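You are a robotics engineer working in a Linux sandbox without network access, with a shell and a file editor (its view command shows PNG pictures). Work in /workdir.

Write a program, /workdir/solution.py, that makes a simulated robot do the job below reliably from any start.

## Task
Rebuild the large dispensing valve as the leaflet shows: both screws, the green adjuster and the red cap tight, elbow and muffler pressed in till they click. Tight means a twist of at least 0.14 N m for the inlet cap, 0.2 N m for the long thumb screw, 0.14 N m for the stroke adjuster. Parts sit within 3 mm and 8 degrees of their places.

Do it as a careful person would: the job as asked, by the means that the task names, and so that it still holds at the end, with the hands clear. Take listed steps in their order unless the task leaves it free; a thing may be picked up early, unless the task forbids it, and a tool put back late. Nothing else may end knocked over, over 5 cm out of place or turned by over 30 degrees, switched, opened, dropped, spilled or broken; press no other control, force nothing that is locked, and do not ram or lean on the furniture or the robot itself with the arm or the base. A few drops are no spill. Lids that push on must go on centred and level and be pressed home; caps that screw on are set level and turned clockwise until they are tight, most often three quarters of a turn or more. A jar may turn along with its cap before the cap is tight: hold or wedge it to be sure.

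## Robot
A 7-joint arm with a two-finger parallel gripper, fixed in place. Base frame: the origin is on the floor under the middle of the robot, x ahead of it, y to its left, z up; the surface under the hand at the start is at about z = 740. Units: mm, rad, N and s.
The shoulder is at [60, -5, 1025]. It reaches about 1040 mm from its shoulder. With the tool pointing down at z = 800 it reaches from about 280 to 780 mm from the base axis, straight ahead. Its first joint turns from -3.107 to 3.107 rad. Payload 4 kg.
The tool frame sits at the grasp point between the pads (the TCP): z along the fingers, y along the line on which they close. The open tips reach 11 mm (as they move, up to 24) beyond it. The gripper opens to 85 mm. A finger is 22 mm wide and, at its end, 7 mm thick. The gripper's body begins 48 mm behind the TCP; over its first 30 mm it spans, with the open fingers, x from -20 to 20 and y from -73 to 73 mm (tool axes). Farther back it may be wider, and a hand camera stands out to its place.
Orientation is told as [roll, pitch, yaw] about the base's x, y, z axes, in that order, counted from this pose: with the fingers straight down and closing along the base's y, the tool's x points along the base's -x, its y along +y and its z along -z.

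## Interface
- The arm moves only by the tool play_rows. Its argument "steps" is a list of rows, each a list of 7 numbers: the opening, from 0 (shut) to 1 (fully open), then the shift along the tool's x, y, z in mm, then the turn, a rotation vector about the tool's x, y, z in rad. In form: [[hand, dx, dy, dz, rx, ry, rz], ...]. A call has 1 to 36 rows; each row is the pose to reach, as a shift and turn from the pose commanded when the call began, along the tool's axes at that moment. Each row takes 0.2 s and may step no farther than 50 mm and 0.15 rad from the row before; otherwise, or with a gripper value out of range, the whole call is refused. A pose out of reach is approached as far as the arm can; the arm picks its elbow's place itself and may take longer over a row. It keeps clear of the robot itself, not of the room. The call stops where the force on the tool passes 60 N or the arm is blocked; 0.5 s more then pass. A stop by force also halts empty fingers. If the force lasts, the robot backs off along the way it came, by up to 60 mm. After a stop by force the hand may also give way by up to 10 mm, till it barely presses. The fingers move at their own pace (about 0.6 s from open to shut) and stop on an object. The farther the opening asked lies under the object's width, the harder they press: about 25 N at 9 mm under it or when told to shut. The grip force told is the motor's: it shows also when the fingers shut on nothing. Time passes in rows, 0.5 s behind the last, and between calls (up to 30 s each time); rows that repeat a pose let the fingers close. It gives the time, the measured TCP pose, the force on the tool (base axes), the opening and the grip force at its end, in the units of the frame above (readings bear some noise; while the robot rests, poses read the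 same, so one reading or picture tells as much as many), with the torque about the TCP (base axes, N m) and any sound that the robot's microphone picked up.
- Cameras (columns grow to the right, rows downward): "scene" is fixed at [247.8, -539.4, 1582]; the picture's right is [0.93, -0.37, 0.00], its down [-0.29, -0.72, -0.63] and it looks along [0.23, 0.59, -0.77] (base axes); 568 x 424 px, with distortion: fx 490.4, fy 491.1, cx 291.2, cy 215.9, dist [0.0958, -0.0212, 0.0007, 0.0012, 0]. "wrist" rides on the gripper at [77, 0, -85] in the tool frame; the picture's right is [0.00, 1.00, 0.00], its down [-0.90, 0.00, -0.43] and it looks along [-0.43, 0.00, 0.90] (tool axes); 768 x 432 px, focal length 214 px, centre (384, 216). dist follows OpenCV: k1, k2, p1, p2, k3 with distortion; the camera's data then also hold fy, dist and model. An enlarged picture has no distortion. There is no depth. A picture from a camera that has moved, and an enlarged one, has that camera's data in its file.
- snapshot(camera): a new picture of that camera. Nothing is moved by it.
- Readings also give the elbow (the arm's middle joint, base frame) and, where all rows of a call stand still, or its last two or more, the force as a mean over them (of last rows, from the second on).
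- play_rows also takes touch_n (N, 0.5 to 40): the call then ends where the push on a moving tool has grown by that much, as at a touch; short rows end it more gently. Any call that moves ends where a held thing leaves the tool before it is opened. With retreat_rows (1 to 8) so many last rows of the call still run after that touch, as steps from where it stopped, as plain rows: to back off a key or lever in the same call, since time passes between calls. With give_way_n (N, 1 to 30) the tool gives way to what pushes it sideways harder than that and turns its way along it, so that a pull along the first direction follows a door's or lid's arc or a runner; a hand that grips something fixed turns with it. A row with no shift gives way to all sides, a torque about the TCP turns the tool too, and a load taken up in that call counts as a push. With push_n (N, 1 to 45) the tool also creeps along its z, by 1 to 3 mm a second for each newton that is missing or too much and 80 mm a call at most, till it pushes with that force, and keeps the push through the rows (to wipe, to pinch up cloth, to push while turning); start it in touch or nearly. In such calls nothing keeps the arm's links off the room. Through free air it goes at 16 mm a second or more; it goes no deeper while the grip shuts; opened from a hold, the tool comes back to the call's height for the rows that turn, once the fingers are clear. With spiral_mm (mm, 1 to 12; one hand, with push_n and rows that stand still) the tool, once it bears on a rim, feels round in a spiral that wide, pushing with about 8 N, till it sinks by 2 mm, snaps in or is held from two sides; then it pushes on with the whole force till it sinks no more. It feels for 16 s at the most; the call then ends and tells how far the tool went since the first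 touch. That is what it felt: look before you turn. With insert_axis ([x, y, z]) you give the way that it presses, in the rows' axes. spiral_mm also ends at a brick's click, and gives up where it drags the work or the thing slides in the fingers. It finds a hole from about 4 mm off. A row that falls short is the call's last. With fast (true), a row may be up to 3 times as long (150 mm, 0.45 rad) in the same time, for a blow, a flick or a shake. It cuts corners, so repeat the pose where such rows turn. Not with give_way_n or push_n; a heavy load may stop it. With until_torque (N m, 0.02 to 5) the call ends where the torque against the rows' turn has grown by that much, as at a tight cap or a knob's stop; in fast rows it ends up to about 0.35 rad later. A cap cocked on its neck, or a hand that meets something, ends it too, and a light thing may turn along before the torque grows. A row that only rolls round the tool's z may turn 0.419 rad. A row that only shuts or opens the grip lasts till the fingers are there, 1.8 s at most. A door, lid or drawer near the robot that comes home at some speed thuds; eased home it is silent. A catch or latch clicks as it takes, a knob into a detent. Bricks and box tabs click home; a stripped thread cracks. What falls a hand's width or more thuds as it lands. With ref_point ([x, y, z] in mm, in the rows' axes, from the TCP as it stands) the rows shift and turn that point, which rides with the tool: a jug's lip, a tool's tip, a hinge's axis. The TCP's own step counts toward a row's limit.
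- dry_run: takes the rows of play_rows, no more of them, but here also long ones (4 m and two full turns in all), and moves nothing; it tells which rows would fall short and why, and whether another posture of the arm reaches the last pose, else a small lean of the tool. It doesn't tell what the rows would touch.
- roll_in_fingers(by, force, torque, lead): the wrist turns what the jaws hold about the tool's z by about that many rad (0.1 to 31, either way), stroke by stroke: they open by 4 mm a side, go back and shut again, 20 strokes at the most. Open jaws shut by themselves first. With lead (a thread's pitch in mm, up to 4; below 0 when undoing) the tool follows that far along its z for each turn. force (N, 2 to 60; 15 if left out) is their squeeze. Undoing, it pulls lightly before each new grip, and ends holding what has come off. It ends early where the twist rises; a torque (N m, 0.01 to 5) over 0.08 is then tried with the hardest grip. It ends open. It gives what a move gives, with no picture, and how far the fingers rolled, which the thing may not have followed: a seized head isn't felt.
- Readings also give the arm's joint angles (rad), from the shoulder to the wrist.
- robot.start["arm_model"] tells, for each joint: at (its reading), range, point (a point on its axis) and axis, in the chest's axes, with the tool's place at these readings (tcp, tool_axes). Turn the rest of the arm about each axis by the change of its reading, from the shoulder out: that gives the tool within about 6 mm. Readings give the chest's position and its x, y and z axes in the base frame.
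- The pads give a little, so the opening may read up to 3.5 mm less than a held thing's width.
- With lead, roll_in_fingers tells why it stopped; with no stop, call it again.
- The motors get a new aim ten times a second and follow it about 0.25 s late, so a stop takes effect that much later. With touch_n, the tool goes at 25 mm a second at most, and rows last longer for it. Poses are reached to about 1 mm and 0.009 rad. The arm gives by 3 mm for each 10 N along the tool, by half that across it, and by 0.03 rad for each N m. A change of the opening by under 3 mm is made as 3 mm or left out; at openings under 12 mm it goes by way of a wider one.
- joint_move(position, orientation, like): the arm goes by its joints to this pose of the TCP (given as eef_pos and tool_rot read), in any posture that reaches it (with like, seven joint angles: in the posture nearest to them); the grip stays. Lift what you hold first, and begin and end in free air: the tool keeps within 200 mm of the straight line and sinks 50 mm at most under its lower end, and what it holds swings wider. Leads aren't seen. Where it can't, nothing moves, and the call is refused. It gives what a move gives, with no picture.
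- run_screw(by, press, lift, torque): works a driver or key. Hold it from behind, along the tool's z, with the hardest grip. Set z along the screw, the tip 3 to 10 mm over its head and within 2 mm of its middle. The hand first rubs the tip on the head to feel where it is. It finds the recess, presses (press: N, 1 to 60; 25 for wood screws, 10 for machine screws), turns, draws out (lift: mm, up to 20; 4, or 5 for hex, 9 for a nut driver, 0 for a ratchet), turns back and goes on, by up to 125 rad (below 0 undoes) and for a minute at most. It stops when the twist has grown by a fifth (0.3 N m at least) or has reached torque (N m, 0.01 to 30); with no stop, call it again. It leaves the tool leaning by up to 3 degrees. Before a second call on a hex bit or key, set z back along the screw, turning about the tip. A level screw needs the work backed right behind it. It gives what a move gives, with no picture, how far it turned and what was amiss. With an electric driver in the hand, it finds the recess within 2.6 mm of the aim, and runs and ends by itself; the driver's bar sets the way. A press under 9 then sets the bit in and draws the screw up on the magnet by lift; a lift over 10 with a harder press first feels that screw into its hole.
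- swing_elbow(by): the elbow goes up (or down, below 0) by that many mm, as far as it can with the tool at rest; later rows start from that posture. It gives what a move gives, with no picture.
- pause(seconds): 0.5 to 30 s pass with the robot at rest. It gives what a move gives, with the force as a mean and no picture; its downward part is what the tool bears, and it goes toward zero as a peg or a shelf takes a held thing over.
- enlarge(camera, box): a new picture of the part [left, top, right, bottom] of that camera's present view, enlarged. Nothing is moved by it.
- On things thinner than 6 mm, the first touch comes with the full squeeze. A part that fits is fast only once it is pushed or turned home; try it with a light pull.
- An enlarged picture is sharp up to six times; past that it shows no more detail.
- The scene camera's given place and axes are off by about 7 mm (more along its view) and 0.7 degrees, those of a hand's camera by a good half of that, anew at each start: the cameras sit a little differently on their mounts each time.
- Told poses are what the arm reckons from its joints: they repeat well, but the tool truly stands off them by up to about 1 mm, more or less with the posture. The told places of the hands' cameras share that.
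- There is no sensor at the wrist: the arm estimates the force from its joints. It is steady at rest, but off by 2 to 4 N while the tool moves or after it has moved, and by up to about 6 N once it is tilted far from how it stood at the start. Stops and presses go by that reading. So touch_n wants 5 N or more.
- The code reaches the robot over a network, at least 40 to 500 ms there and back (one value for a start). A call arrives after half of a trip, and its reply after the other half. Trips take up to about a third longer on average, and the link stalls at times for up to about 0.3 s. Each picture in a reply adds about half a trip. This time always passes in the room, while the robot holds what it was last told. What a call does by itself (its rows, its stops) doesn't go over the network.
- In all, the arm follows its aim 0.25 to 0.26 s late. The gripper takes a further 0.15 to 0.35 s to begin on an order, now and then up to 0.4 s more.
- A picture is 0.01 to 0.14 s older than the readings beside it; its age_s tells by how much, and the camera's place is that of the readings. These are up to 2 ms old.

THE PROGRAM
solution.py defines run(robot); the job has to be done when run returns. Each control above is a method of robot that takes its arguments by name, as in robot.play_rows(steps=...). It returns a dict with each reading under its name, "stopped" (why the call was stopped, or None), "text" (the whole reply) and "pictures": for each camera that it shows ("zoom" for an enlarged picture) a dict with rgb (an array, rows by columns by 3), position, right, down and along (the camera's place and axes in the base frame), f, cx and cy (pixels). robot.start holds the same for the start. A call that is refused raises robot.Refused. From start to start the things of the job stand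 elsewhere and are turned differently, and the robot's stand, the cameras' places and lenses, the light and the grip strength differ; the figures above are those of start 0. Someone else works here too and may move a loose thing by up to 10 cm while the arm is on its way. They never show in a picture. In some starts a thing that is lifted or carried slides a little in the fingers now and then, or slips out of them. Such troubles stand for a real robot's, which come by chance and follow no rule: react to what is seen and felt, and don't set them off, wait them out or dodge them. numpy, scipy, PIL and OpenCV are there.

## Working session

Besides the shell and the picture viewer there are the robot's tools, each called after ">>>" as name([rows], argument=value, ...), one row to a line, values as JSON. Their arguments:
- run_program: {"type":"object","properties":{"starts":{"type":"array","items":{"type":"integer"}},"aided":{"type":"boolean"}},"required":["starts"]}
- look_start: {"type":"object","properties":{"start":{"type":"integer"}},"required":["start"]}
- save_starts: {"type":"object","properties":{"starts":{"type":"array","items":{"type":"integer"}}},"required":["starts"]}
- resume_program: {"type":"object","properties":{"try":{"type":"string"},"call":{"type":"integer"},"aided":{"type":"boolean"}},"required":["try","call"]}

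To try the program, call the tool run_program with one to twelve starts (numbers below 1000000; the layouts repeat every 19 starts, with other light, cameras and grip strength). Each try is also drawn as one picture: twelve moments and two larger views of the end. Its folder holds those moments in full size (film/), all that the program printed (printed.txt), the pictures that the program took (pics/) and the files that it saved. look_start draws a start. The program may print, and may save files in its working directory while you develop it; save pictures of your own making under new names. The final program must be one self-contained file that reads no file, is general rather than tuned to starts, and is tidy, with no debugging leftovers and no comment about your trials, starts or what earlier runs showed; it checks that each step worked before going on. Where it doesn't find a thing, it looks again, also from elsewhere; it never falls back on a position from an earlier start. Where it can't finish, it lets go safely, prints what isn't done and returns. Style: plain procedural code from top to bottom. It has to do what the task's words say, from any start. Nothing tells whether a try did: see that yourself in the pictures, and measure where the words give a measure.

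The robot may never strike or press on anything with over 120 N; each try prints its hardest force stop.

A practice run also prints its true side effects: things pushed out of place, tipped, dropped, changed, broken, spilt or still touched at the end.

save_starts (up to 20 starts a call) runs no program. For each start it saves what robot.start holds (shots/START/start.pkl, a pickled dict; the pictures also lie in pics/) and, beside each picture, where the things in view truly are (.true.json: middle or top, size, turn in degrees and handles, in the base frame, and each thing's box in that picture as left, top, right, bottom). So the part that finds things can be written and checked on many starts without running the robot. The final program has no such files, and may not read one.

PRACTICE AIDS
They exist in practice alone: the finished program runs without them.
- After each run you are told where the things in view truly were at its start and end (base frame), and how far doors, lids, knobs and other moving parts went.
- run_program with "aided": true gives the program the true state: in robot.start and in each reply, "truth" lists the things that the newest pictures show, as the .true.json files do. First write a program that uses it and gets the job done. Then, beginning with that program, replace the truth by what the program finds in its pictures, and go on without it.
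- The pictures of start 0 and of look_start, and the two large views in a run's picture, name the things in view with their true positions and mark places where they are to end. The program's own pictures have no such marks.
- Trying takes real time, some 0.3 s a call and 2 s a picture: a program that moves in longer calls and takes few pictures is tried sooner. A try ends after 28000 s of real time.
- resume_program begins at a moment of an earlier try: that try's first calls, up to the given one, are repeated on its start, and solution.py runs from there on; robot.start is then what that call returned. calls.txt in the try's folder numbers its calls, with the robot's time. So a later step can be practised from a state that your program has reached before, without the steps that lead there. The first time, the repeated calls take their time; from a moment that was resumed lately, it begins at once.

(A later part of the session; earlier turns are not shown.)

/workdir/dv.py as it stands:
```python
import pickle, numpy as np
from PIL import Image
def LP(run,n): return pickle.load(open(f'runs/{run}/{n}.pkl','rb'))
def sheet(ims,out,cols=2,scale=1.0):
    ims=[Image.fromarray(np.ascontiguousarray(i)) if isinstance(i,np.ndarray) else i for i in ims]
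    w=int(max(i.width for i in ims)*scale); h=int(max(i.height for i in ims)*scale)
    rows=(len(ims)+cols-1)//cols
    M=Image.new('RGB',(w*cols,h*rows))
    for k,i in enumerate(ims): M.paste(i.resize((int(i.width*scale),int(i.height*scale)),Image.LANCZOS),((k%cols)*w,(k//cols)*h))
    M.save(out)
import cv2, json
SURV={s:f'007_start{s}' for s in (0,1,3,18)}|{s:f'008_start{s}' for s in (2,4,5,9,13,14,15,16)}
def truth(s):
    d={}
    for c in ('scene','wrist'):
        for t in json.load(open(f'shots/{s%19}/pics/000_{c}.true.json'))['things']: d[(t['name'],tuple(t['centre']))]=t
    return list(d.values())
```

```bash
cd /workdir; cat ov.py; python3 ov.py 026_start66 'look_for_first_screw' 'refit_screw' 
```

```text
import sys,glob
from dv import *
run=sys.argv[1]; pats=sys.argv[2:]
fs=sorted({f for p in pats for f in glob.glob(f'runs/{run}/o*{p}*.jpg')})
from PIL import ImageDraw
ims=[]
for f in fs[:20]:
    i=Image.open(f).convert('RGB'); ImageDraw.Draw(i).text((4,4),f.split('/')[-1][:-4],fill=(255,255,0),font_size=26,stroke_width=2,stroke_fill=(0,0,0)); ims.append(i)
cols=1 if len(ims)==1 else 2 if len(ims)<=4 else 3 if len(ims)<=12 else 4
sheet(ims,'v/o.png',cols,{1:1.3,2:0.85,3:0.6,4:0.45}[cols])
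```

View /workdir/v/o.png

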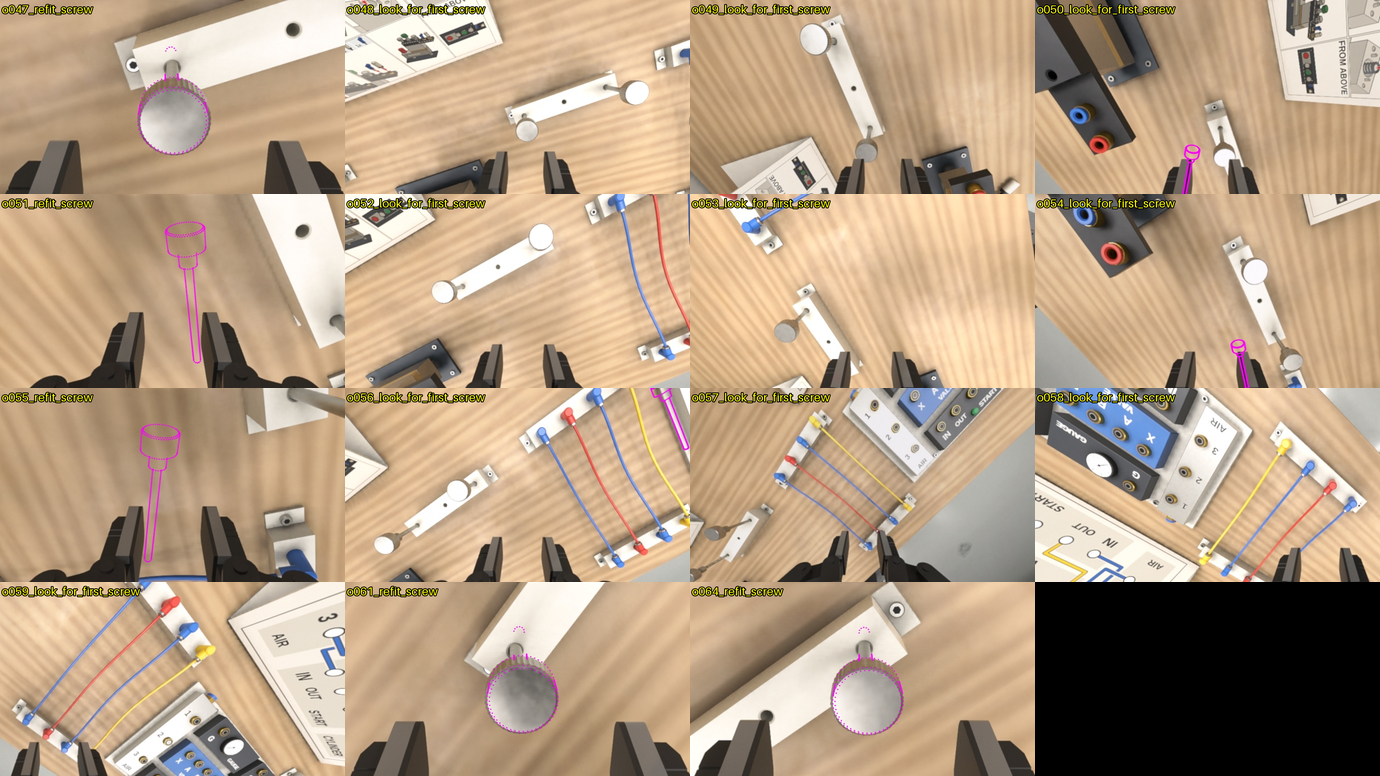

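```bash
cd /workdir; grep -h "lowered cover" runs/026*/log.txt | cut -c1-100;  grep -v "checkpoint\|screw in rack\|mount\|unwound" runs/026_start75/log.txt | cut -c1-170 | grep -v "^[a-z]" | awk '/^\[ *(55[5-9]|5[678][0-9]|7[5-9][0-9]|8[0-3][0-9])\]/' | head -40; echo; grep -v "checkpoint\|screw in rack\|mount\|unwound" runs/026_start58/log.txt | cut -c1-170 | grep -v "^[a-z]" | awk '/^\[ *(5[7-9][0-9]|[678][0-9][0-9])\]/' | head -40; grep "stock" runs/026_start58/log.txt
```

```text
[ 962] lowered cover short 0.42 off [-0.13, 0.47] [0.4, 0.4, -2.1] None
[ 510] lowered cover short 0.24 off [-0.34, -0.29] [0.6, 1.1, -3.0] None
[ 553] lowered cover short 0.37 off [0.84, 0.29] [2.4, -0.7, -1.5] None
[ 593] lowered cover short -0.23 off [0.01, 0.28] [-2.9, 2.5, -0.4] None
[ 475] lowered cover short 0.54 off [-0.26, 0.2] [1.8, 1.6, -3.5] None
[ 568] lowered cover short 3.70 off [0.63, 0.15] [-1.6, 1.6, 4.0] None
[ 557] closed cover -0.10 off [0.5, 0.07, -0.44] [0.2, 1.1, 2.6]
[ 558] lifted [1.9, 1.1, -2.5]
[ 561] grip cover [0.71, 0.71] [0.06, -0.01, -0.23, 0.0] [0.06, -0.01, -0.24, 0.0] 
[ 561]    truth cover [-0.1, -0.3, 0.42] tilt 0 yaw -90.00
[ 565] host 0.24 [0.024, 0.017, 0.0] aim error [0.43, 0.25, -0.2]
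[ 568] lowered cover short 3.70 off [0.63, 0.15] [-1.6, 1.6, 4.0] None
[ 576] SPIRAL stopped in row 3: it sank and bears again, or is held from two sides; the commanded pose is now the measured one 0.0, 1.0]]
[ 576] FELT short 3.00 off [-2.07, 0.05] [3.2, 1.2, -0.7]
[ 581] check cover e 0.71 c 0.96 off [-0.64, 0.01, -0.19] 0.00
[ 581] plan first screw pick 24.80 -3.46 0.20 48.80 put cover [617.79, -31.44, 933.58] 1.57 0.20
[ 586] refit screw e 0.43 c 0.85 moved [0.49, 0.57, 0.0]
[ 586]    truth screw [-0.03, -0.9, -0.5] tilt 0 yaw -90.00
[ 751] lifted [1.0, -0.4, 0.4]
[ 765] grip elbow [0.21, 0.45] [-0.181, 0.049, -0.069, -0.001] [-2.75, -0.18, 2.03, 0.06] SLID
[ 765]    truth elbow [0.63, 0.32, -0.85] tilt 0 yaw 91.00
[ 769] host 0.57 [0.002, -0.037, 0.001] aim error [0.61, 0.49, -0.38]
[ 771] lowered elbow short 10.12 off [1.21, 0.19] [0.1, 4.2, -1.2] None
[ 779] SPIRAL stopped in row 3: it sank and bears again, or is held from two sides; the commanded pose is now the measured one 0]]
[ 779] FELT short -3.28 off [-0.89, -2.91] [2.1, 3.5, -0.5]
[ 782] plan elbow pick 25.40 -1.57 0.00 49.40 put cover [624.04, -140.04, 929.6] -4.71 -0.00
[ 790] refit elbow e 0.54 c 0.91 moved [-0.1, -0.45, -0.0]
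[ 790]    truth elbow [0.6, -0.46, -0.5] tilt 0 yaw 90.00
[ 796] closed elbow 0.30 off [0.9, 0.14, 0.63] [1.3, 1.6, 2.0]
[ 797] lifted [1.5, 1.4, 0.6]
[ 805] grip elbow [0.46, 0.45] [-0.67, -0.13, -0.11, -0.0] [-0.07, -0.13, -1.11, -0.01] 
[ 805]    truth elbow [0.67, 0.29, -0.08] tilt 1 yaw -88.00
[ 809] host 0.55 [0.09, 0.35, 0.0] aim error [-0.01, 0.32, 0.06]
[ 811] lowered elbow short 0.36 off [-0.005, 0.021] [0.4, 2.0, 4.1] None
[ 816] check elbow e 0.51 c 0.96 off [-0.09, 0.52, 0.14] -0.00
[ 825] press elbow [0.86, -1.46, -2.15] [-2.5, 1.6, 18.6] None snap
[ 828] check elbow e 0.54 c 0.97 off [0.16, -0.78, 2.14] 0.00
[ 828] plan muffler pick 17.70 -3.46 0.50 41.70 put None [499.38, 167.49, 768.7] -3.59 0.50
[ 835] refit muffler e 0.79 c 0.87 moved [-0.23, 0.78, -0.0]

[ 570] lowered spring short -0.15 off [-0.024, -0.198] [-0.5, -0.8, -0.3] None
[ 575] check spring e 0.63 c 0.94 off [-0.4, -0.11, -1.83] -0.00
[ 631] stock {'tall rack': 0.27, 'cylinder': 0.26, 'lantern ring': 0.26, 'strainer': 0.25, 'piston': 0.23, 'elbow': 0.29, 'cup': 0.25, 'second screw': 0.27} missing []
[ 631] plan cup pick 25.20 -2.51 0.00 49.20 put cylinder [517.67, 129.79, 903.6] -4.71 -0.00
[ 642] refit cup e 0.06 c 0.05 moved [5.87, 10.72, -0.0]
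[ 645] found again cup <[303.54, 373.48, 751.0] [-0.0, -3.1416, 0.0]> 0.25
[ 645] plan cup pick 25.20 -1.57 0.00 49.20 put None [425.0, 385.0, 766.08] -2.33 0.00
[ 654] refit cup e 0.57 c 0.77 moved [-0.32, 0.17, -0.0]
[ 654]    truth cup [-0.21, 0.36, -0.5] tilt 0 yaw 10.00
[ 659] closed cup -0.40 off [0.38, -0.34, -0.08] [0.9, -0.8, 0.6]
[ 659] WAY OUT cup [-6.08, 34.47, 0.0]
[ 663] lifted [-0.6, -0.8, 0.0]
[ 669] set down [-0.04, 0.24, 0.6] [-0.8, -0.7, 1.4]
[ 672] plan cup pick 25.20 -2.20 0.00 49.20 put None [425.0, 385.0, 766.08] -2.33 -0.00
[ 679] refit cup e 0.57 c 0.67 moved [-0.178, 0.133, -0.0]
[ 679]    truth cup [0.18, -0.13, -0.5] tilt 0 yaw -34.00
[ 684] closed cup 0.00 off [-0.32, 0.07, -0.08] [0.1, -0.6, 0.0]
[ 685] lifted [-1.3, -0.2, -0.7]
[ 690] set down [-0.31, -0.2, 0.39] [-0.3, -0.6, 2.6]
[ 693] plan cup pick 25.20 -2.20 0.00 49.20 put None [425.0, 385.0, 766.08] -2.33 0.00
[ 698] refit cup e 0.57 c 0.69 moved [-0.162, -0.056, -0.0]
[ 698]    truth cup [0.17, 0.06, -0.5] tilt 0 yaw -41.00
[ 704] closed cup 0.00 off [0.17, -0.34, 0.72] [-0.1, -0.8, 0.0]
[ 706] lifted [0.6, -1.3, -0.6]
[ 710] set down [-0.32, -0.04, 0.7] [-0.2, -1.1, 2.6]
[ 713] plan cup pick 25.20 -2.20 0.00 49.20 put None [425.0, 385.0, 766.08] -2.33 0.00
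[ 720] refit cup e 0.57 c 0.69 moved [-0.72, -0.36, -0.0]
[ 720]    truth cup [-0.28, 0.35, -0.5] tilt 0 yaw -49.00
[ 725] closed cup -0.40 off [-0.18, 0.054, 0.016] [-0.4, -0.8, 0.8]
[ 726] lifted [0.1, -1.3, -0.9]
[ 731] set down [-0.3, -0.13, 0.68] [0.8, -1.0, 2.6]
[ 733] plan cup pick 25.20 -2.20 0.00 49.20 put None [425.0, 385.0, 766.08] -2.33 0.00
[ 741] refit cup e 0.58 c 0.75 moved [-0.71, -0.45, -0.0]
[ 741]    truth cup [-0.29, 0.44, -0.5] tilt 0 yaw -56.00
[ 746] closed cup 0.00 off [-0.79, -0.46, 0.22] [0.0, -1.1, -0.4]
[ 747] lifted [0.3, -0.4, -1.4]
[ 751] set down [-0.46, 0.13, 0.8] [-0.5, -0.6, 2.3]
[ 754] plan cup pick 25.20 -2.20 0.00 49.20 put None [425.0, 385.0, 766.08] -2.33 0.00
[ 762] refit cup e 0.58 c 0.63 moved [-0.59, 0.13, -0.0]
[ 762]    truth cup [-0.42, -0.14, -0.5] tilt 0 yaw -64.00
[ 124] stock {'tall rack': 0.27, 'cylinder': 0.26, 'cover': 0.23, 'elbow': 0.3, 'lantern ring': 0.26, 'strainer': 0.25, 'piston': 0.23, 'second screw': 0.27} missing ['cup']
[ 631] stock {'tall rack': 0.27, 'cylinder': 0.26, 'lantern ring': 0.26, 'strainer': 0.25, 'piston': 0.23, 'elbow': 0.29, 'cup': 0.25, 'second screw': 0.27} missing []
```

```bash
cd /workdir; python3 ov.py 026_start58 'cup' 'check_buffer' 'check_spring'
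```

```text
(no output)
```

View /workdir/v/o.png

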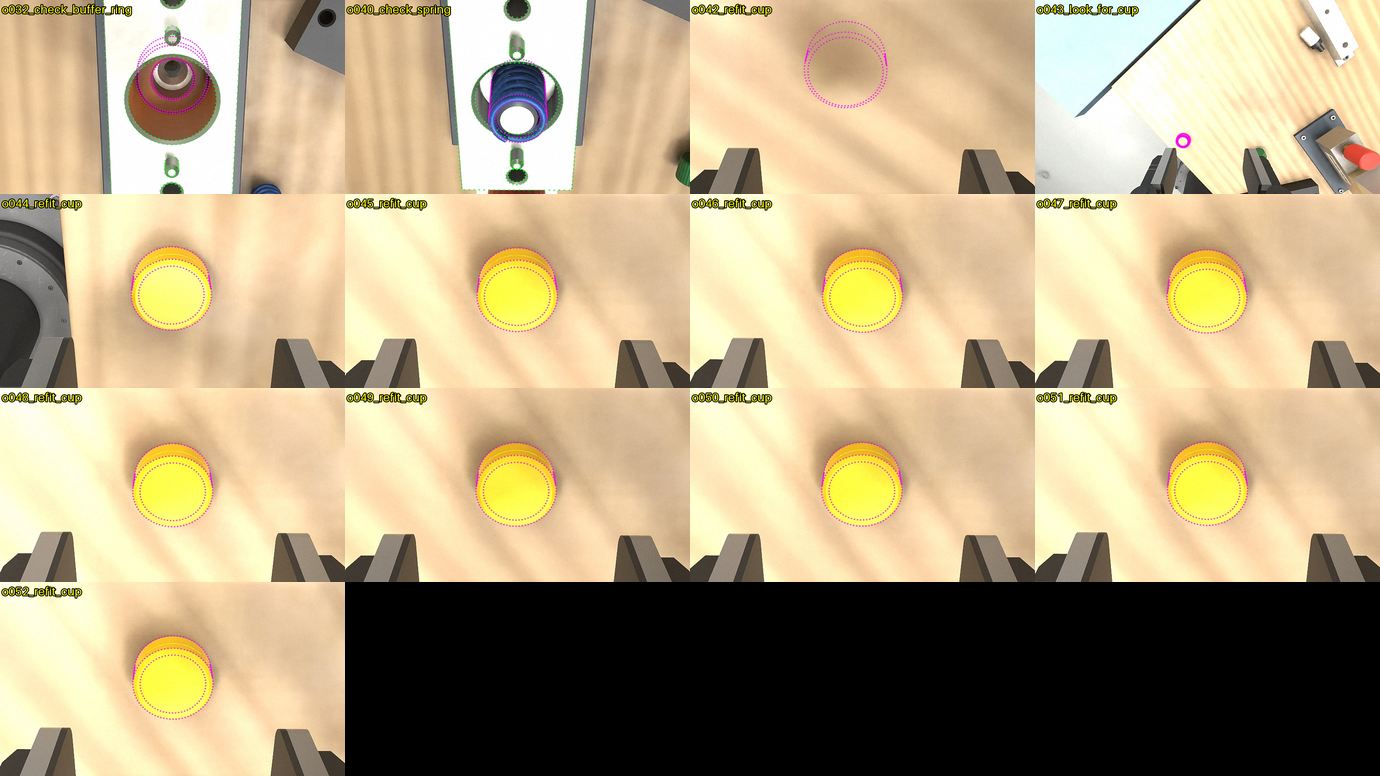

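```bash
cd /workdir; grep -v "checkpoint\|screw in rack\|mount\|unwound" runs/026_start60/log.txt | cut -c1-170 | grep -v "^[a-z]" | awk '/^\[ *(4[89][0-9]|[5-7][0-9][0-9]|8[0-6][0-9])\]/' | head -40; python3 ov.py 026_start60 'piston'
```

```text
[ 482] grip buffer ring [0.63, 0.59] [0.68, -0.01, -1.26, -0.01] [0.32, 0.02, -0.81, -0.03] 
[ 482]    truth buffer ring [-0.24, -0.12, 0.3] tilt 0 yaw -40.00
[ 486] host 0.54 [0.39, 0.38, 0.01] aim error [0.18, 0.1, 0.18]
[ 488] lowered buffer ring short -0.33 off [-0.42, -0.3] [0.6, 0.3, 0.1] None
[ 492] check buffer ring e 0.62 c 0.57 off [-0.22, -0.3, 2.7] -0.00
[ 492] plan piston pick 14 -1.56 -0.65 38 put cylinder [468.24, -5.35, 896.06] -4.71 0.92
[ 502] refit piston e 0.05 c 0.97 moved [-6.93, -8.52, 0.0]
[ 594] stock {'piston': 0.22} missing []
[ 594] plan piston pick 14 -4.70 0.65 38 put cylinder [468.24, -34.78, 896.06] 1.57 -0.92
[ 607] refit piston e 0.13 c 0.84 moved [-12.61, -1.11, -0.0]
[ 690] stock {'piston': 0.23} missing []
[ 690] plan piston pick 14 -1.56 -0.65 38 put cylinder [468.24, -5.35, 896.06] 1.57 0.92
[ 703] refit piston e 0.07 c 0.99 moved [-6.72, -9.91, -0.0]
[ 790] stock {'piston': 0.21} missing []
[ 790] plan piston pick 5.90 -4.56 0.00 15.90 put None [454.59, -330.02, 773.03] -4.63 -0.00
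[ 805] refit piston e 0.46 c 0.71 moved [0.47, -0.34, -0.0]
[ 805]    truth piston [-0.76, 0.02, -0.6] tilt 90 yaw 9.00
[ 811] closed piston -0.30 off [0.48, 0.97, -0.03] [0.7, -0.4, 2.2]
[ 811] WAY OUT piston [6.08, 34.47, 0.0]
[ 816] lifted [-0.9, 0.3, 0.2]
[ 821] set down [0.14, 0.22, 0.7] [0.0, 0.5, 1.8]
[ 824] plan piston pick 14 -1.49 0.65 38 put cylinder [468.24, -34.78, 896.06] 1.57 -0.92
[ 832] refit piston e 0.54 c 0.82 moved [0.55, -0.08, -0.0]
[ 832]    truth piston [-0.24, 1.11, -0.6] tilt 90 yaw 4.00
[ 838] closed piston -0.40 off [0.0, -0.15, 0.28] [1.6, 1.8, 1.2]
[ 840] lifted [3.3, 1.6, -0.4]
[ 849] grip piston [0.52, 0.52] [-0.1, -0.21, 0.28, -0.0] [-0.12, -0.3, 0.52, 0.01] 
[ 849]    truth piston [-0.08, 0.36, -0.76] tilt 1 yaw -169.00
[ 853] host 0.66 [0.24, -0.72, -0.02] aim error [-0.09, 0.47, -0.39]
[ 862] lowered piston short -0.19 off [-0.29, 0.77] [3.8, 1.6, 1.1] None
[ 867] check piston e 0.60 c 1.05 off [0.06, -0.37, -0.05] -0.00
[ 867] plan spring pick 19.70 -2.83 0.00 43.70 put cylinder [468.24, -20.07, 896.84] 1.57 0.00
```

View /workdir/v/o.png

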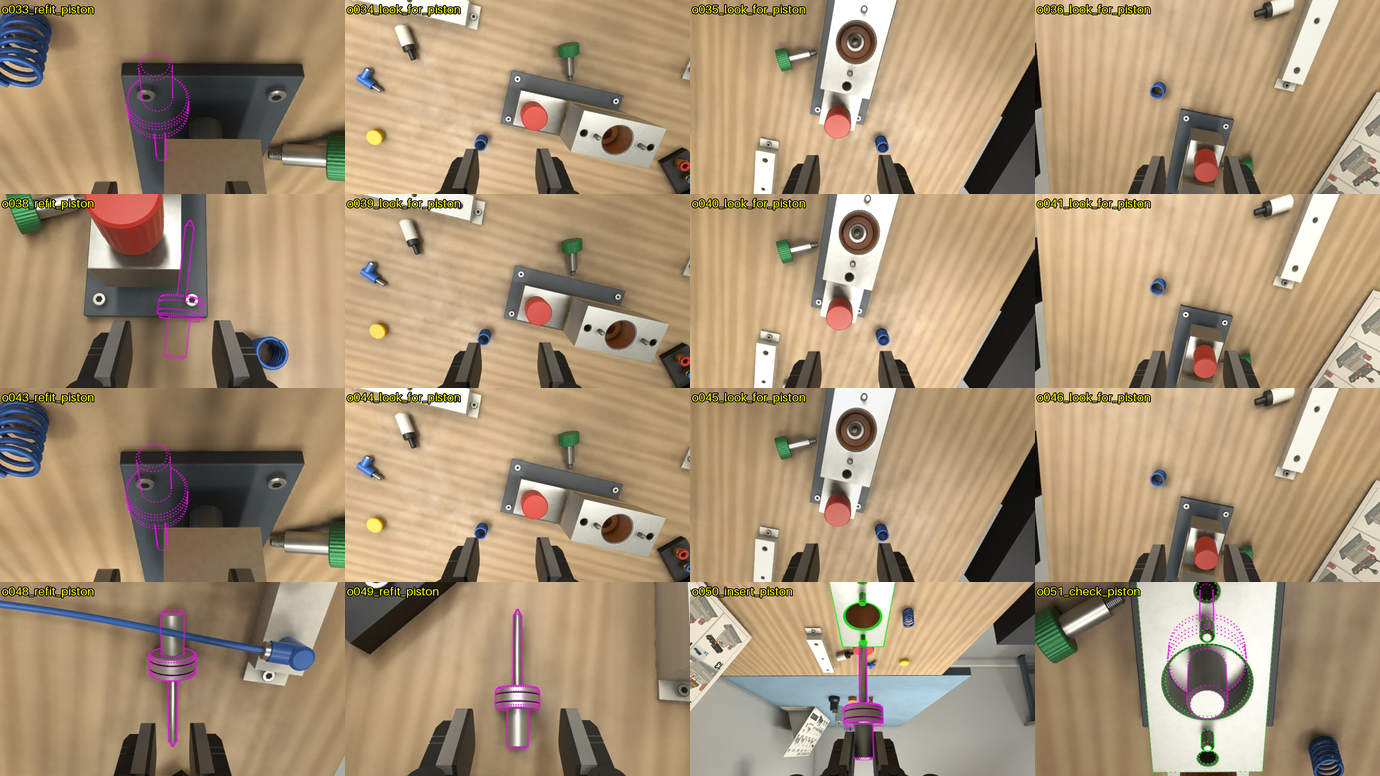

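```bash
cd /workdir && wc -l src/*.py && cat src/a_head.py src/b_shape.py src/c_parts.py
```

```text
   50 src/a_head.py
  123 src/b_shape.py
  126 src/c_parts.py
  154 src/d_fit.py
  249 src/e_arm.py
  114 src/f_look.py
  330 src/g_find.py
  193 src/h_plan.py
  190 src/i_handle.py
  176 src/j_job.py
   57 src/z_dev.py
 1762 total
"""Rebuilds the large dispensing valve as its leaflet shows.

Lengths are in mm and angles in rad, in the robot's base frame. A pose is a 4 x 4 matrix.
"""
import functools
import math
from types import SimpleNamespace

import cv2
import numpy as np
from scipy import ndimage, optimize, spatial
from scipy.spatial.transform import Rotation

PI = math.pi
UP = np.array([0.0, 0.0, 1.0])
CORNERS = np.stack(np.meshgrid(*[[-1, 1]] * 3), -1).reshape(-1, 3)
state = SimpleNamespace()


# ---------------------------------------------------------------- poses

def spin(vector):
    return Rotation.from_rotvec(vector).as_matrix()


def pose_of(place=(0, 0, 0), axes=np.eye(3)):
    pose = np.eye(4)
    pose[:3, :3], pose[:3, 3] = axes, place
    return pose


def apply(pose, points):
    return np.asarray(points, float) @ pose[:3, :3].T + pose[:3, 3]


def unapply(pose, points):
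    return (np.asarray(points, float) - pose[:3, 3]) @ pose[:3, :3]


def unit(vectors):
    return vectors / (np.linalg.norm(vectors, axis=-1, keepdims=True) + 1e-9)


def wrap(angle):
    return (angle + PI) % (2 * PI) - PI


def heading(vector):
    return math.atan2(vector[1], vector[0])


# ---------------------------------------------------------------- shapes

def turned(colour, *profile, at=(0, 0, 0), axes=np.eye(3)):
    """A solid of revolution; its profile lists (radius, height) from the bottom up."""
    radii, heights = np.array(profile, float).T
    return SimpleNamespace(colour=colour, radii=radii, heights=heights, pose=pose_of(at, axes),
                           half=np.array([radii.max(), radii.max(), np.ptp(heights) / 2]),
                           middle=np.array([0, 0, (heights[0] + heights[-1]) / 2]),
                           corners=np.vstack([circle(radius, z, 5)[0] for radius, z in profile]))


def block(colour, xs, ys, zs):
    limits = np.array([xs, ys, zs], float)
    return SimpleNamespace(colour=colour, radii=None, pose=pose_of(limits.mean(axis=1)),
                           half=np.ptp(limits, axis=1) / 2, middle=np.zeros(3),
                           corners=CORNERS * np.ptp(limits, axis=1) / 2)


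def hole(x, y, z, radius, chamfer=0.0, depth=None, colour=None, facing=1):
    """The mouth of a hole in a face that looks up (or down); colour is what shows inside it."""
    depth = chamfer if depth is None else depth
    rims = [(radius + chamfer, z)] + ([(radius, z - facing * depth)] if chamfer else [])
    return SimpleNamespace(at=np.array([x, y, z], float), rims=rims, colour=colour, facing=facing)


def circle(radius, z, spacing):
    angles = np.linspace(0, 2 * PI, max(10, round(2 * PI * radius / spacing)), endpoint=False)
    cos, sin = np.cos(angles), np.sin(angles)
    return np.c_[radius * cos, radius * sin, 0 * cos + z], np.c_[-sin, cos, 0 * cos]


def line(start, end, spacing):
    count = max(1, round(np.linalg.norm(end - start) / spacing))
    points = start + (np.arange(count)[:, None] + 0.5) / count * (end - start)
    return points, np.tile(unit(end - start), (count, 1))


def gap_to(solid, points):
    """Distance of points (in the shape's frame) from a solid; below 0 inside it."""
    local = unapply(solid.pose, points)
    if solid.radii is None:
        over = np.abs(local) - solid.half
    else:
        radius = np.interp(local[..., 2], solid.heights + 1e-6 * np.arange(len(solid.heights)), solid.radii)
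        over = np.stack([np.hypot(local[..., 0], local[..., 1]) - radius,
                         np.abs(local[..., 2] - solid.middle[2]) - solid.half[2]], -1)
    return np.linalg.norm(np.maximum(over, 0), axis=-1) + np.minimum(over.max(axis=-1), 0)


def skin_of(solid, spacing):
    """Points spread over a solid's surface."""
    if solid.radii is None:
        faces = []
        for axis in range(3):
            ticks = [line(-solid.half[[k]], solid.half[[k]], spacing)[0][:, 0] for k in range(3)]
            ticks[axis] = [-solid.half[axis], solid.half[axis]]
            faces.append(np.stack(np.meshgrid(*ticks), -1).reshape(-1, 3))
    else:
        corners = np.c_[np.r_[0, solid.radii, 0], np.r_[solid.heights[0], solid.heights, solid.heights[-1]]]
        faces = [circle(radius, z, spacing)[0] for a, b in zip(corners, corners[1:])
                 if np.linalg.norm(b - a) > 1.5 for radius, z in line(a, b, spacing)[0]]
    return apply(solid.pose, np.vstack(faces))


def shape(solids, holes=(), spacing=1.5):
    """A thing's model: its solids, the points along its edges, and coloured points on its skin."""
    edges, lifts, skin, colours = [], [], [], []
    for solid in solids:
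        if solid.radii is None:
            own = [line(a, b, spacing) for a in solid.corners for b in solid.corners
                   if (b > a).sum() == 1 == (a != b).sum()]
        else:
            own = [circle(radius, z, spacing) for radius, z in zip(solid.radii, solid.heights)]
        edges += [(apply(solid.pose, points), along @ solid.pose[:3, :3].T) for points, along in own]
        lifts += [0 * points for points, _ in own]
        skin.append(skin_of(solid, 1.6 * spacing))
        colours += [solid.colour] * len(skin[-1])
    skin, colours = np.vstack(skin), np.array(colours, object)
    for mouth in holes:
        for radius, z in mouth.rims:
            points, along = circle(radius, z, min(spacing, 1.5))
            edges.append((points + mouth.at * [1, 1, 0], along))
            lifts.append(0 * points + UP * (mouth.at[2] - z))
        within = np.linalg.norm((skin - mouth.at) * [1, 1, 20], axis=1) < mouth.rims[0][0] + 0.3
        colours[within] = mouth.colour
    points, along = (np.vstack(column) for column in zip(*edges))
    painted = np.array([colour is not None for colour in colours])
    return SimpleNamespace(solids=solids, holes=holes, spacing=spacing, points=points, along=along,
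                           probes=points + np.vstack(lifts), skin=skin[painted], colours=colours[painted],
                           hull=np.vstack([skin, points]))


def in_sight(model, points, eye, holes=()):
    """Which points (in the model's frame) the model doesn't hide from the eye; it may look down some holes."""
    steps = np.array([0.7, 1.5, 2.5, 4, 6, 9, 13, 18, 24, 32, 42, 55, 70, 90, 115])[:, None, None]
    rays = points + steps * unit(eye - points)
    gaps = np.min([gap_to(solid, rays) for solid in model.solids], axis=0)
    for mouth in holes:
        gaps = np.maximum(gaps, mouth.rims[-1][0] - np.linalg.norm((rays - mouth.at)[..., :2], axis=-1))
    return gaps.min(axis=0) > -0.08


def outline(model, eye):
    """The points and directions of all edges and contours that show from the eye (model's frame)."""
    found, probes = [(model.points, model.along)], [model.probes]
    for solid in model.solids:
        if solid.radii is None:
            continue
        local = unapply(solid.pose, eye)
        for r0, r1, z0, z1 in zip(solid.radii, solid.radii[1:], solid.heights, solid.heights[1:]):
            cos = (r0 + (r1 - r0) * (local[2] - z0) / max(z1 - z0, 1e-6)) / max(np.hypot(*local[:2]), 1e-6)
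            if z1 - z0 < 2.5 or abs(cos) > 0.95:
                continue
            for angle in heading(local) + np.array([-1, 1]) * math.acos(cos):
                out = np.array([math.cos(angle), math.sin(angle), 0])
                ends = apply(solid.pose, [r0 * out + z0 * UP, r1 * out + z1 * UP])
                found.append(line(*ends, 0.7 * model.spacing))
                probes.append(found[-1][0])
    points, along = (np.vstack(column) for column in zip(*found))
    shown = in_sight(model, np.vstack(probes), eye)
    return points[shown], along[shown]


# ---------------------------------------------------------------- the things of the job
# A part's frame has its origin under its foot and z up, as the part sits in the finished valve.
# The valve's frame has its origin in the mouth of the bore, and x towards the inlet.

def ring(colour, radius, height, *holes):
    return shape([turned(colour, (radius - 1, 0), (radius, 1), (radius, height - 1), (radius - 1, height))], holes, 1.0)


def through(height, radius, chamfer, colour=None):
    return hole(0, 0, height, radius, chamfer, colour=colour), hole(0, 0, 0, radius, chamfer, facing=-1)


def pair(x, z, radius, chamfer):
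    return [hole(side * x, 0, z, radius, chamfer) for side in (-1, 1)]


def dowels(foot, top):
    return [turned(None, (2.4, foot), (2.4, top - 1), (1.4, top), at=(side * 23, 0, 0)) for side in (-1, 1)]


def rack(height, holes):
    tabs = [block("white", (side * 84 - 6, side * 84 + 6), (-15, 15), (0, 2)) for side in (-1, 1)]
    bolts = [turned(None, (4.2, 2), (4.2, 6), at=(side * 84, 0, 0)) for side in (-1, 1)]
    return shape([block("white", (-78, 78), (-15, 15), (0, height))] + tabs + bolts,
                 [hole(x, 0, height, radius, 0.9) for x, radius in holes], 2.5)


SIDEWAYS = spin([0, PI / 2, 0])
VALVE_HEIGHT, INLET_X, SCREW_X, BLUE_X, RED_X = 72.0, 83.0, 35.0, -70.0, -100.0
MODELS = {
    "valve": shape(
        [block("dark", (-60, 115.5), (-42, 42), (-72, -65.5)), block("metal", (-42, 100), (-22, 22), (-40, 0)),
         turned("brass", (10.2, 0), (10.2, 17.6), at=(INLET_X, 0, 0))] + dowels(0, 22)
        + [turned(None, (4.2, -65.5), (4.2, -60.5), at=(x, y, 0)) for x in (-49, 104.5) for y in (-31.2, 31.2)],
        [hole(0, 0, 0, 11, 1), hole(INLET_X, 0, 17.6, 8.1)] + pair(SCREW_X, 0, 3.3, 0.75), 2.5),
    "low rack": rack(19, [(-60, 4.2), (0, 3.2), (60, 4.2)]),
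    "tall rack": rack(44, [(-62, 3.3), (0, 3.2), (62, 3.3)]),
    "strainer": shape([turned("slate", (6.2, 0), (7.1, 1), (7.1, 24)), turned("brass", (7.2, 24), (7.2, 28))],
                      [hole(0, 0, 28, 4.9, colour="metal")], 1.0),
    "cap": shape([turned("red", (14, 0), (14, 28.8), (12.8, 30))], [hole(0, 0, 0, 10.5, colour="red", facing=-1)], 1.2),
    "seat": ring("slate", 10.5, 18, hole(0, 0, 18, 3.4, 2.9, 3.3, "dark"), hole(0, 0, 0, 3.3, facing=-1)),
    "lantern ring": ring("brass", 10.5, 15, *through(15, 3.4, 1.5)),
    "packing": ring("white", 10.5, 12, *through(12, 3.3, 1.5)),
    "plate": shape([block("tan", (-42, 42), (-22, 22), (0, 12))],
                   [hole(0, 0, 12, 11, 0.9)] + pair(23, 12, 2.8, 0.6) + pair(SCREW_X, 12, 3.4, 0.6), 2.0),
    "cylinder": shape([block("metal", (-42, 42), (-22, 22), (0, 46))] + dowels(46, 54),
                      [hole(0, 0, 46, 15, 1.1, colour="metal")] + pair(SCREW_X, 46, 3.4, 0.8), 2.0),
    "buffer ring": ring("orange", 14, 12, *through(12, 7.8, 0.5)),
    "piston": shape(
        [turned("metal", (0.6, 0), (2.95, 4.7), (2.95, 56)),
         turned("metal", (13.6, 56), (14.6, 57), (14.6, 59.7), (14.6, 65.3), (14.6, 68), (13.6, 69)),
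         turned("metal", (7, 69), (7, 92.8), (5.8, 94))], (), 1.5),
    "spring": shape([turned("blue", (9.85, 1.2), (9.85, 24.8))],
                    [hole(0, 0, 24.8, 7.6), hole(0, 0, 1.2, 7.6, facing=-1)], 1.0),
    "cup": shape([turned("yellow", (12.6, 0), (12.6, 9.9), (11.4, 11))],
                 [hole(0, 0, 0, 10.3, colour="yellow", facing=-1)], 1.0),
    "cover": shape(
        [block("dark", (-42, 42), (-22, 22), (0, 26)), block("dark", (-112, -42), (-22, 22), (0, 12)),
         turned("metal", (8.7, 26), (8.7, 31))]
        + [turned(None, (radius, 12), (radius, 22), at=(x, 0, 0)) for x, radius in ((BLUE_X, 7.5), (RED_X, 8.5))]
        + [turned("blue", (6.7, 24.5), (6.7, 27), at=(BLUE_X, 0, 0)),
           turned("red", (7.7, 24.5), (7.7, 27), at=(RED_X, 0, 0))],
        [hole(0, 0, 31, 4.1, 1.1), hole(BLUE_X, 0, 27, 2.9, 0.7), hole(RED_X, 0, 27, 3.9, 0.7)]
        + pair(SCREW_X, 26, 3.4, 1.1), 2.0),
    "screw": shape([turned("metal", (2.2, 0), (2.95, 1), (2.95, 93)), turned("metal", (6, 93), (6, 105)),
                    turned("metal", (12.2, 105), (12.2, 118.2), (11.4, 119))], (), 1.5),
    "adjuster": shape([turned("metal", (2.9, 0), (3.85, 1), (3.85, 9.3)), turned("metal", (7.05, 9.3), (7.05, 37.2)),
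                       turned("green", (14.1, 37.2), (14.1, 51), (13.1, 52))], (), 1.2),
    "elbow": shape([turned("metal", (2.2, 0), (3, 1), (3, 13)), turned("blue", (6.5, 13), (6.5, 35.8), (5.3, 37)),
                    turned("blue", (5.5, 0), (5.5, 16), at=(0, 0, 30.3), axes=SIDEWAYS),
                    turned("metal", (4.9, 16), (4.9, 18.9), at=(0, 0, 30.3), axes=SIDEWAYS)], (), 1.0),
    "muffler": shape([turned("dark", (3.1, 0), (3.9, 1), (3.9, 13)), turned("dark", (8.85, 13), (8.85, 20)),
                      turned("white", (8.55, 20), (8.55, 45), (6.6, 47))], (), 1.2),
}


def resting(model, axes):
    """The pose in which a thing that is turned so rests on z = 0, with its middle over the origin."""
    points = model.hull @ axes.T
    return pose_of(-np.r_[(points.min(axis=0) + points.max(axis=0))[:2] / 2, points[:, 2].min()], axes)


def lying(slope=0.0, roll=0.0):
    return spin([0, PI / 2 - slope, 0]) @ spin(roll * UP)


STANDING, OVERTURNED = np.eye(3), spin([0, PI, 0])
WAYS_UP = {"piston": [lying()], "screw": [lying(0.089)], "adjuster": [lying(0.245), OVERTURNED],
           "elbow": [lying(roll=PI / 2), lying(roll=-PI / 2)], "muffler": [lying(), OVERTURNED],
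           **dict.fromkeys(["lantern ring", "packing", "buffer ring", "spring"], [STANDING, lying()]),
           **dict.fromkeys(["plate", "cylinder", "cover", "valve", "low rack", "tall rack"], [STANDING])}
RESTS = {kind: [resting(model, axes) for axes in WAYS_UP.get(kind, [STANDING, lying(), OVERTURNED])]
         for kind, model in MODELS.items()}
HOVER, SEATED = 14.0, 3.0


def socket(host, x, seat, mouth, entry=None, turn=0.0, slack=0.0, lead=0.0, torque=0.0):
    """A place on a host, x along it, with the heights (in its frame) of the seated foot, the rim and the way in.

    A thread (with its lead, and the torque to turn it to) or a catch first holds the foot up by the slack.
    """
    return SimpleNamespace(host=host, pose=pose_of((x, 0, seat), spin(turn * UP)), mouth=mouth, slack=slack,
                           rise=(mouth if entry is None else entry) - seat + HOVER, lead=lead, torque=torque)


# The parts in the leaflet's order.
SOCKETS = {
    "strainer": socket("valve", INLET_X, 0, 17.6),
    "cap": socket("valve", INLET_X, 5, 0, entry=28, slack=3.5, lead=1.5, torque=0.21),
    "seat": socket("valve", 0, -33, 0),
    "lantern ring": socket("valve", 0, -15, 0),
    "packing": socket("valve", 0, 0, 0),
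    "plate": socket("valve", 0, 0, 0, entry=22),
    "cylinder": socket("plate", 0, 12, 12, entry=22),
    "buffer ring": socket("cylinder", 0, 8, 46),
    "piston": socket("cylinder", 0, -35, 46, entry=54),
    "spring": socket("cylinder", 0, 34, 46, entry=60),
    "cup": socket("cylinder", 0, 52.5, 46, entry=61),
    "cover": socket("cylinder", 0, 46, 46, entry=66),
    "first screw": socket("cover", SCREW_X, -66.7, 26, slack=7.2, lead=1.0, torque=0.3),
    "second screw": socket("cover", -SCREW_X, -66.7, 26, slack=7.2, lead=1.0, torque=0.3),
    "adjuster": socket("cover", 0, 21.3, 31, slack=3.7, lead=1.0, torque=0.21),
    "elbow": socket("cover", BLUE_X, 13.5, 27, turn=-PI / 2, slack=1.2),
    "muffler": socket("cover", RED_X, 13.5, 27, slack=1.2),
}
```

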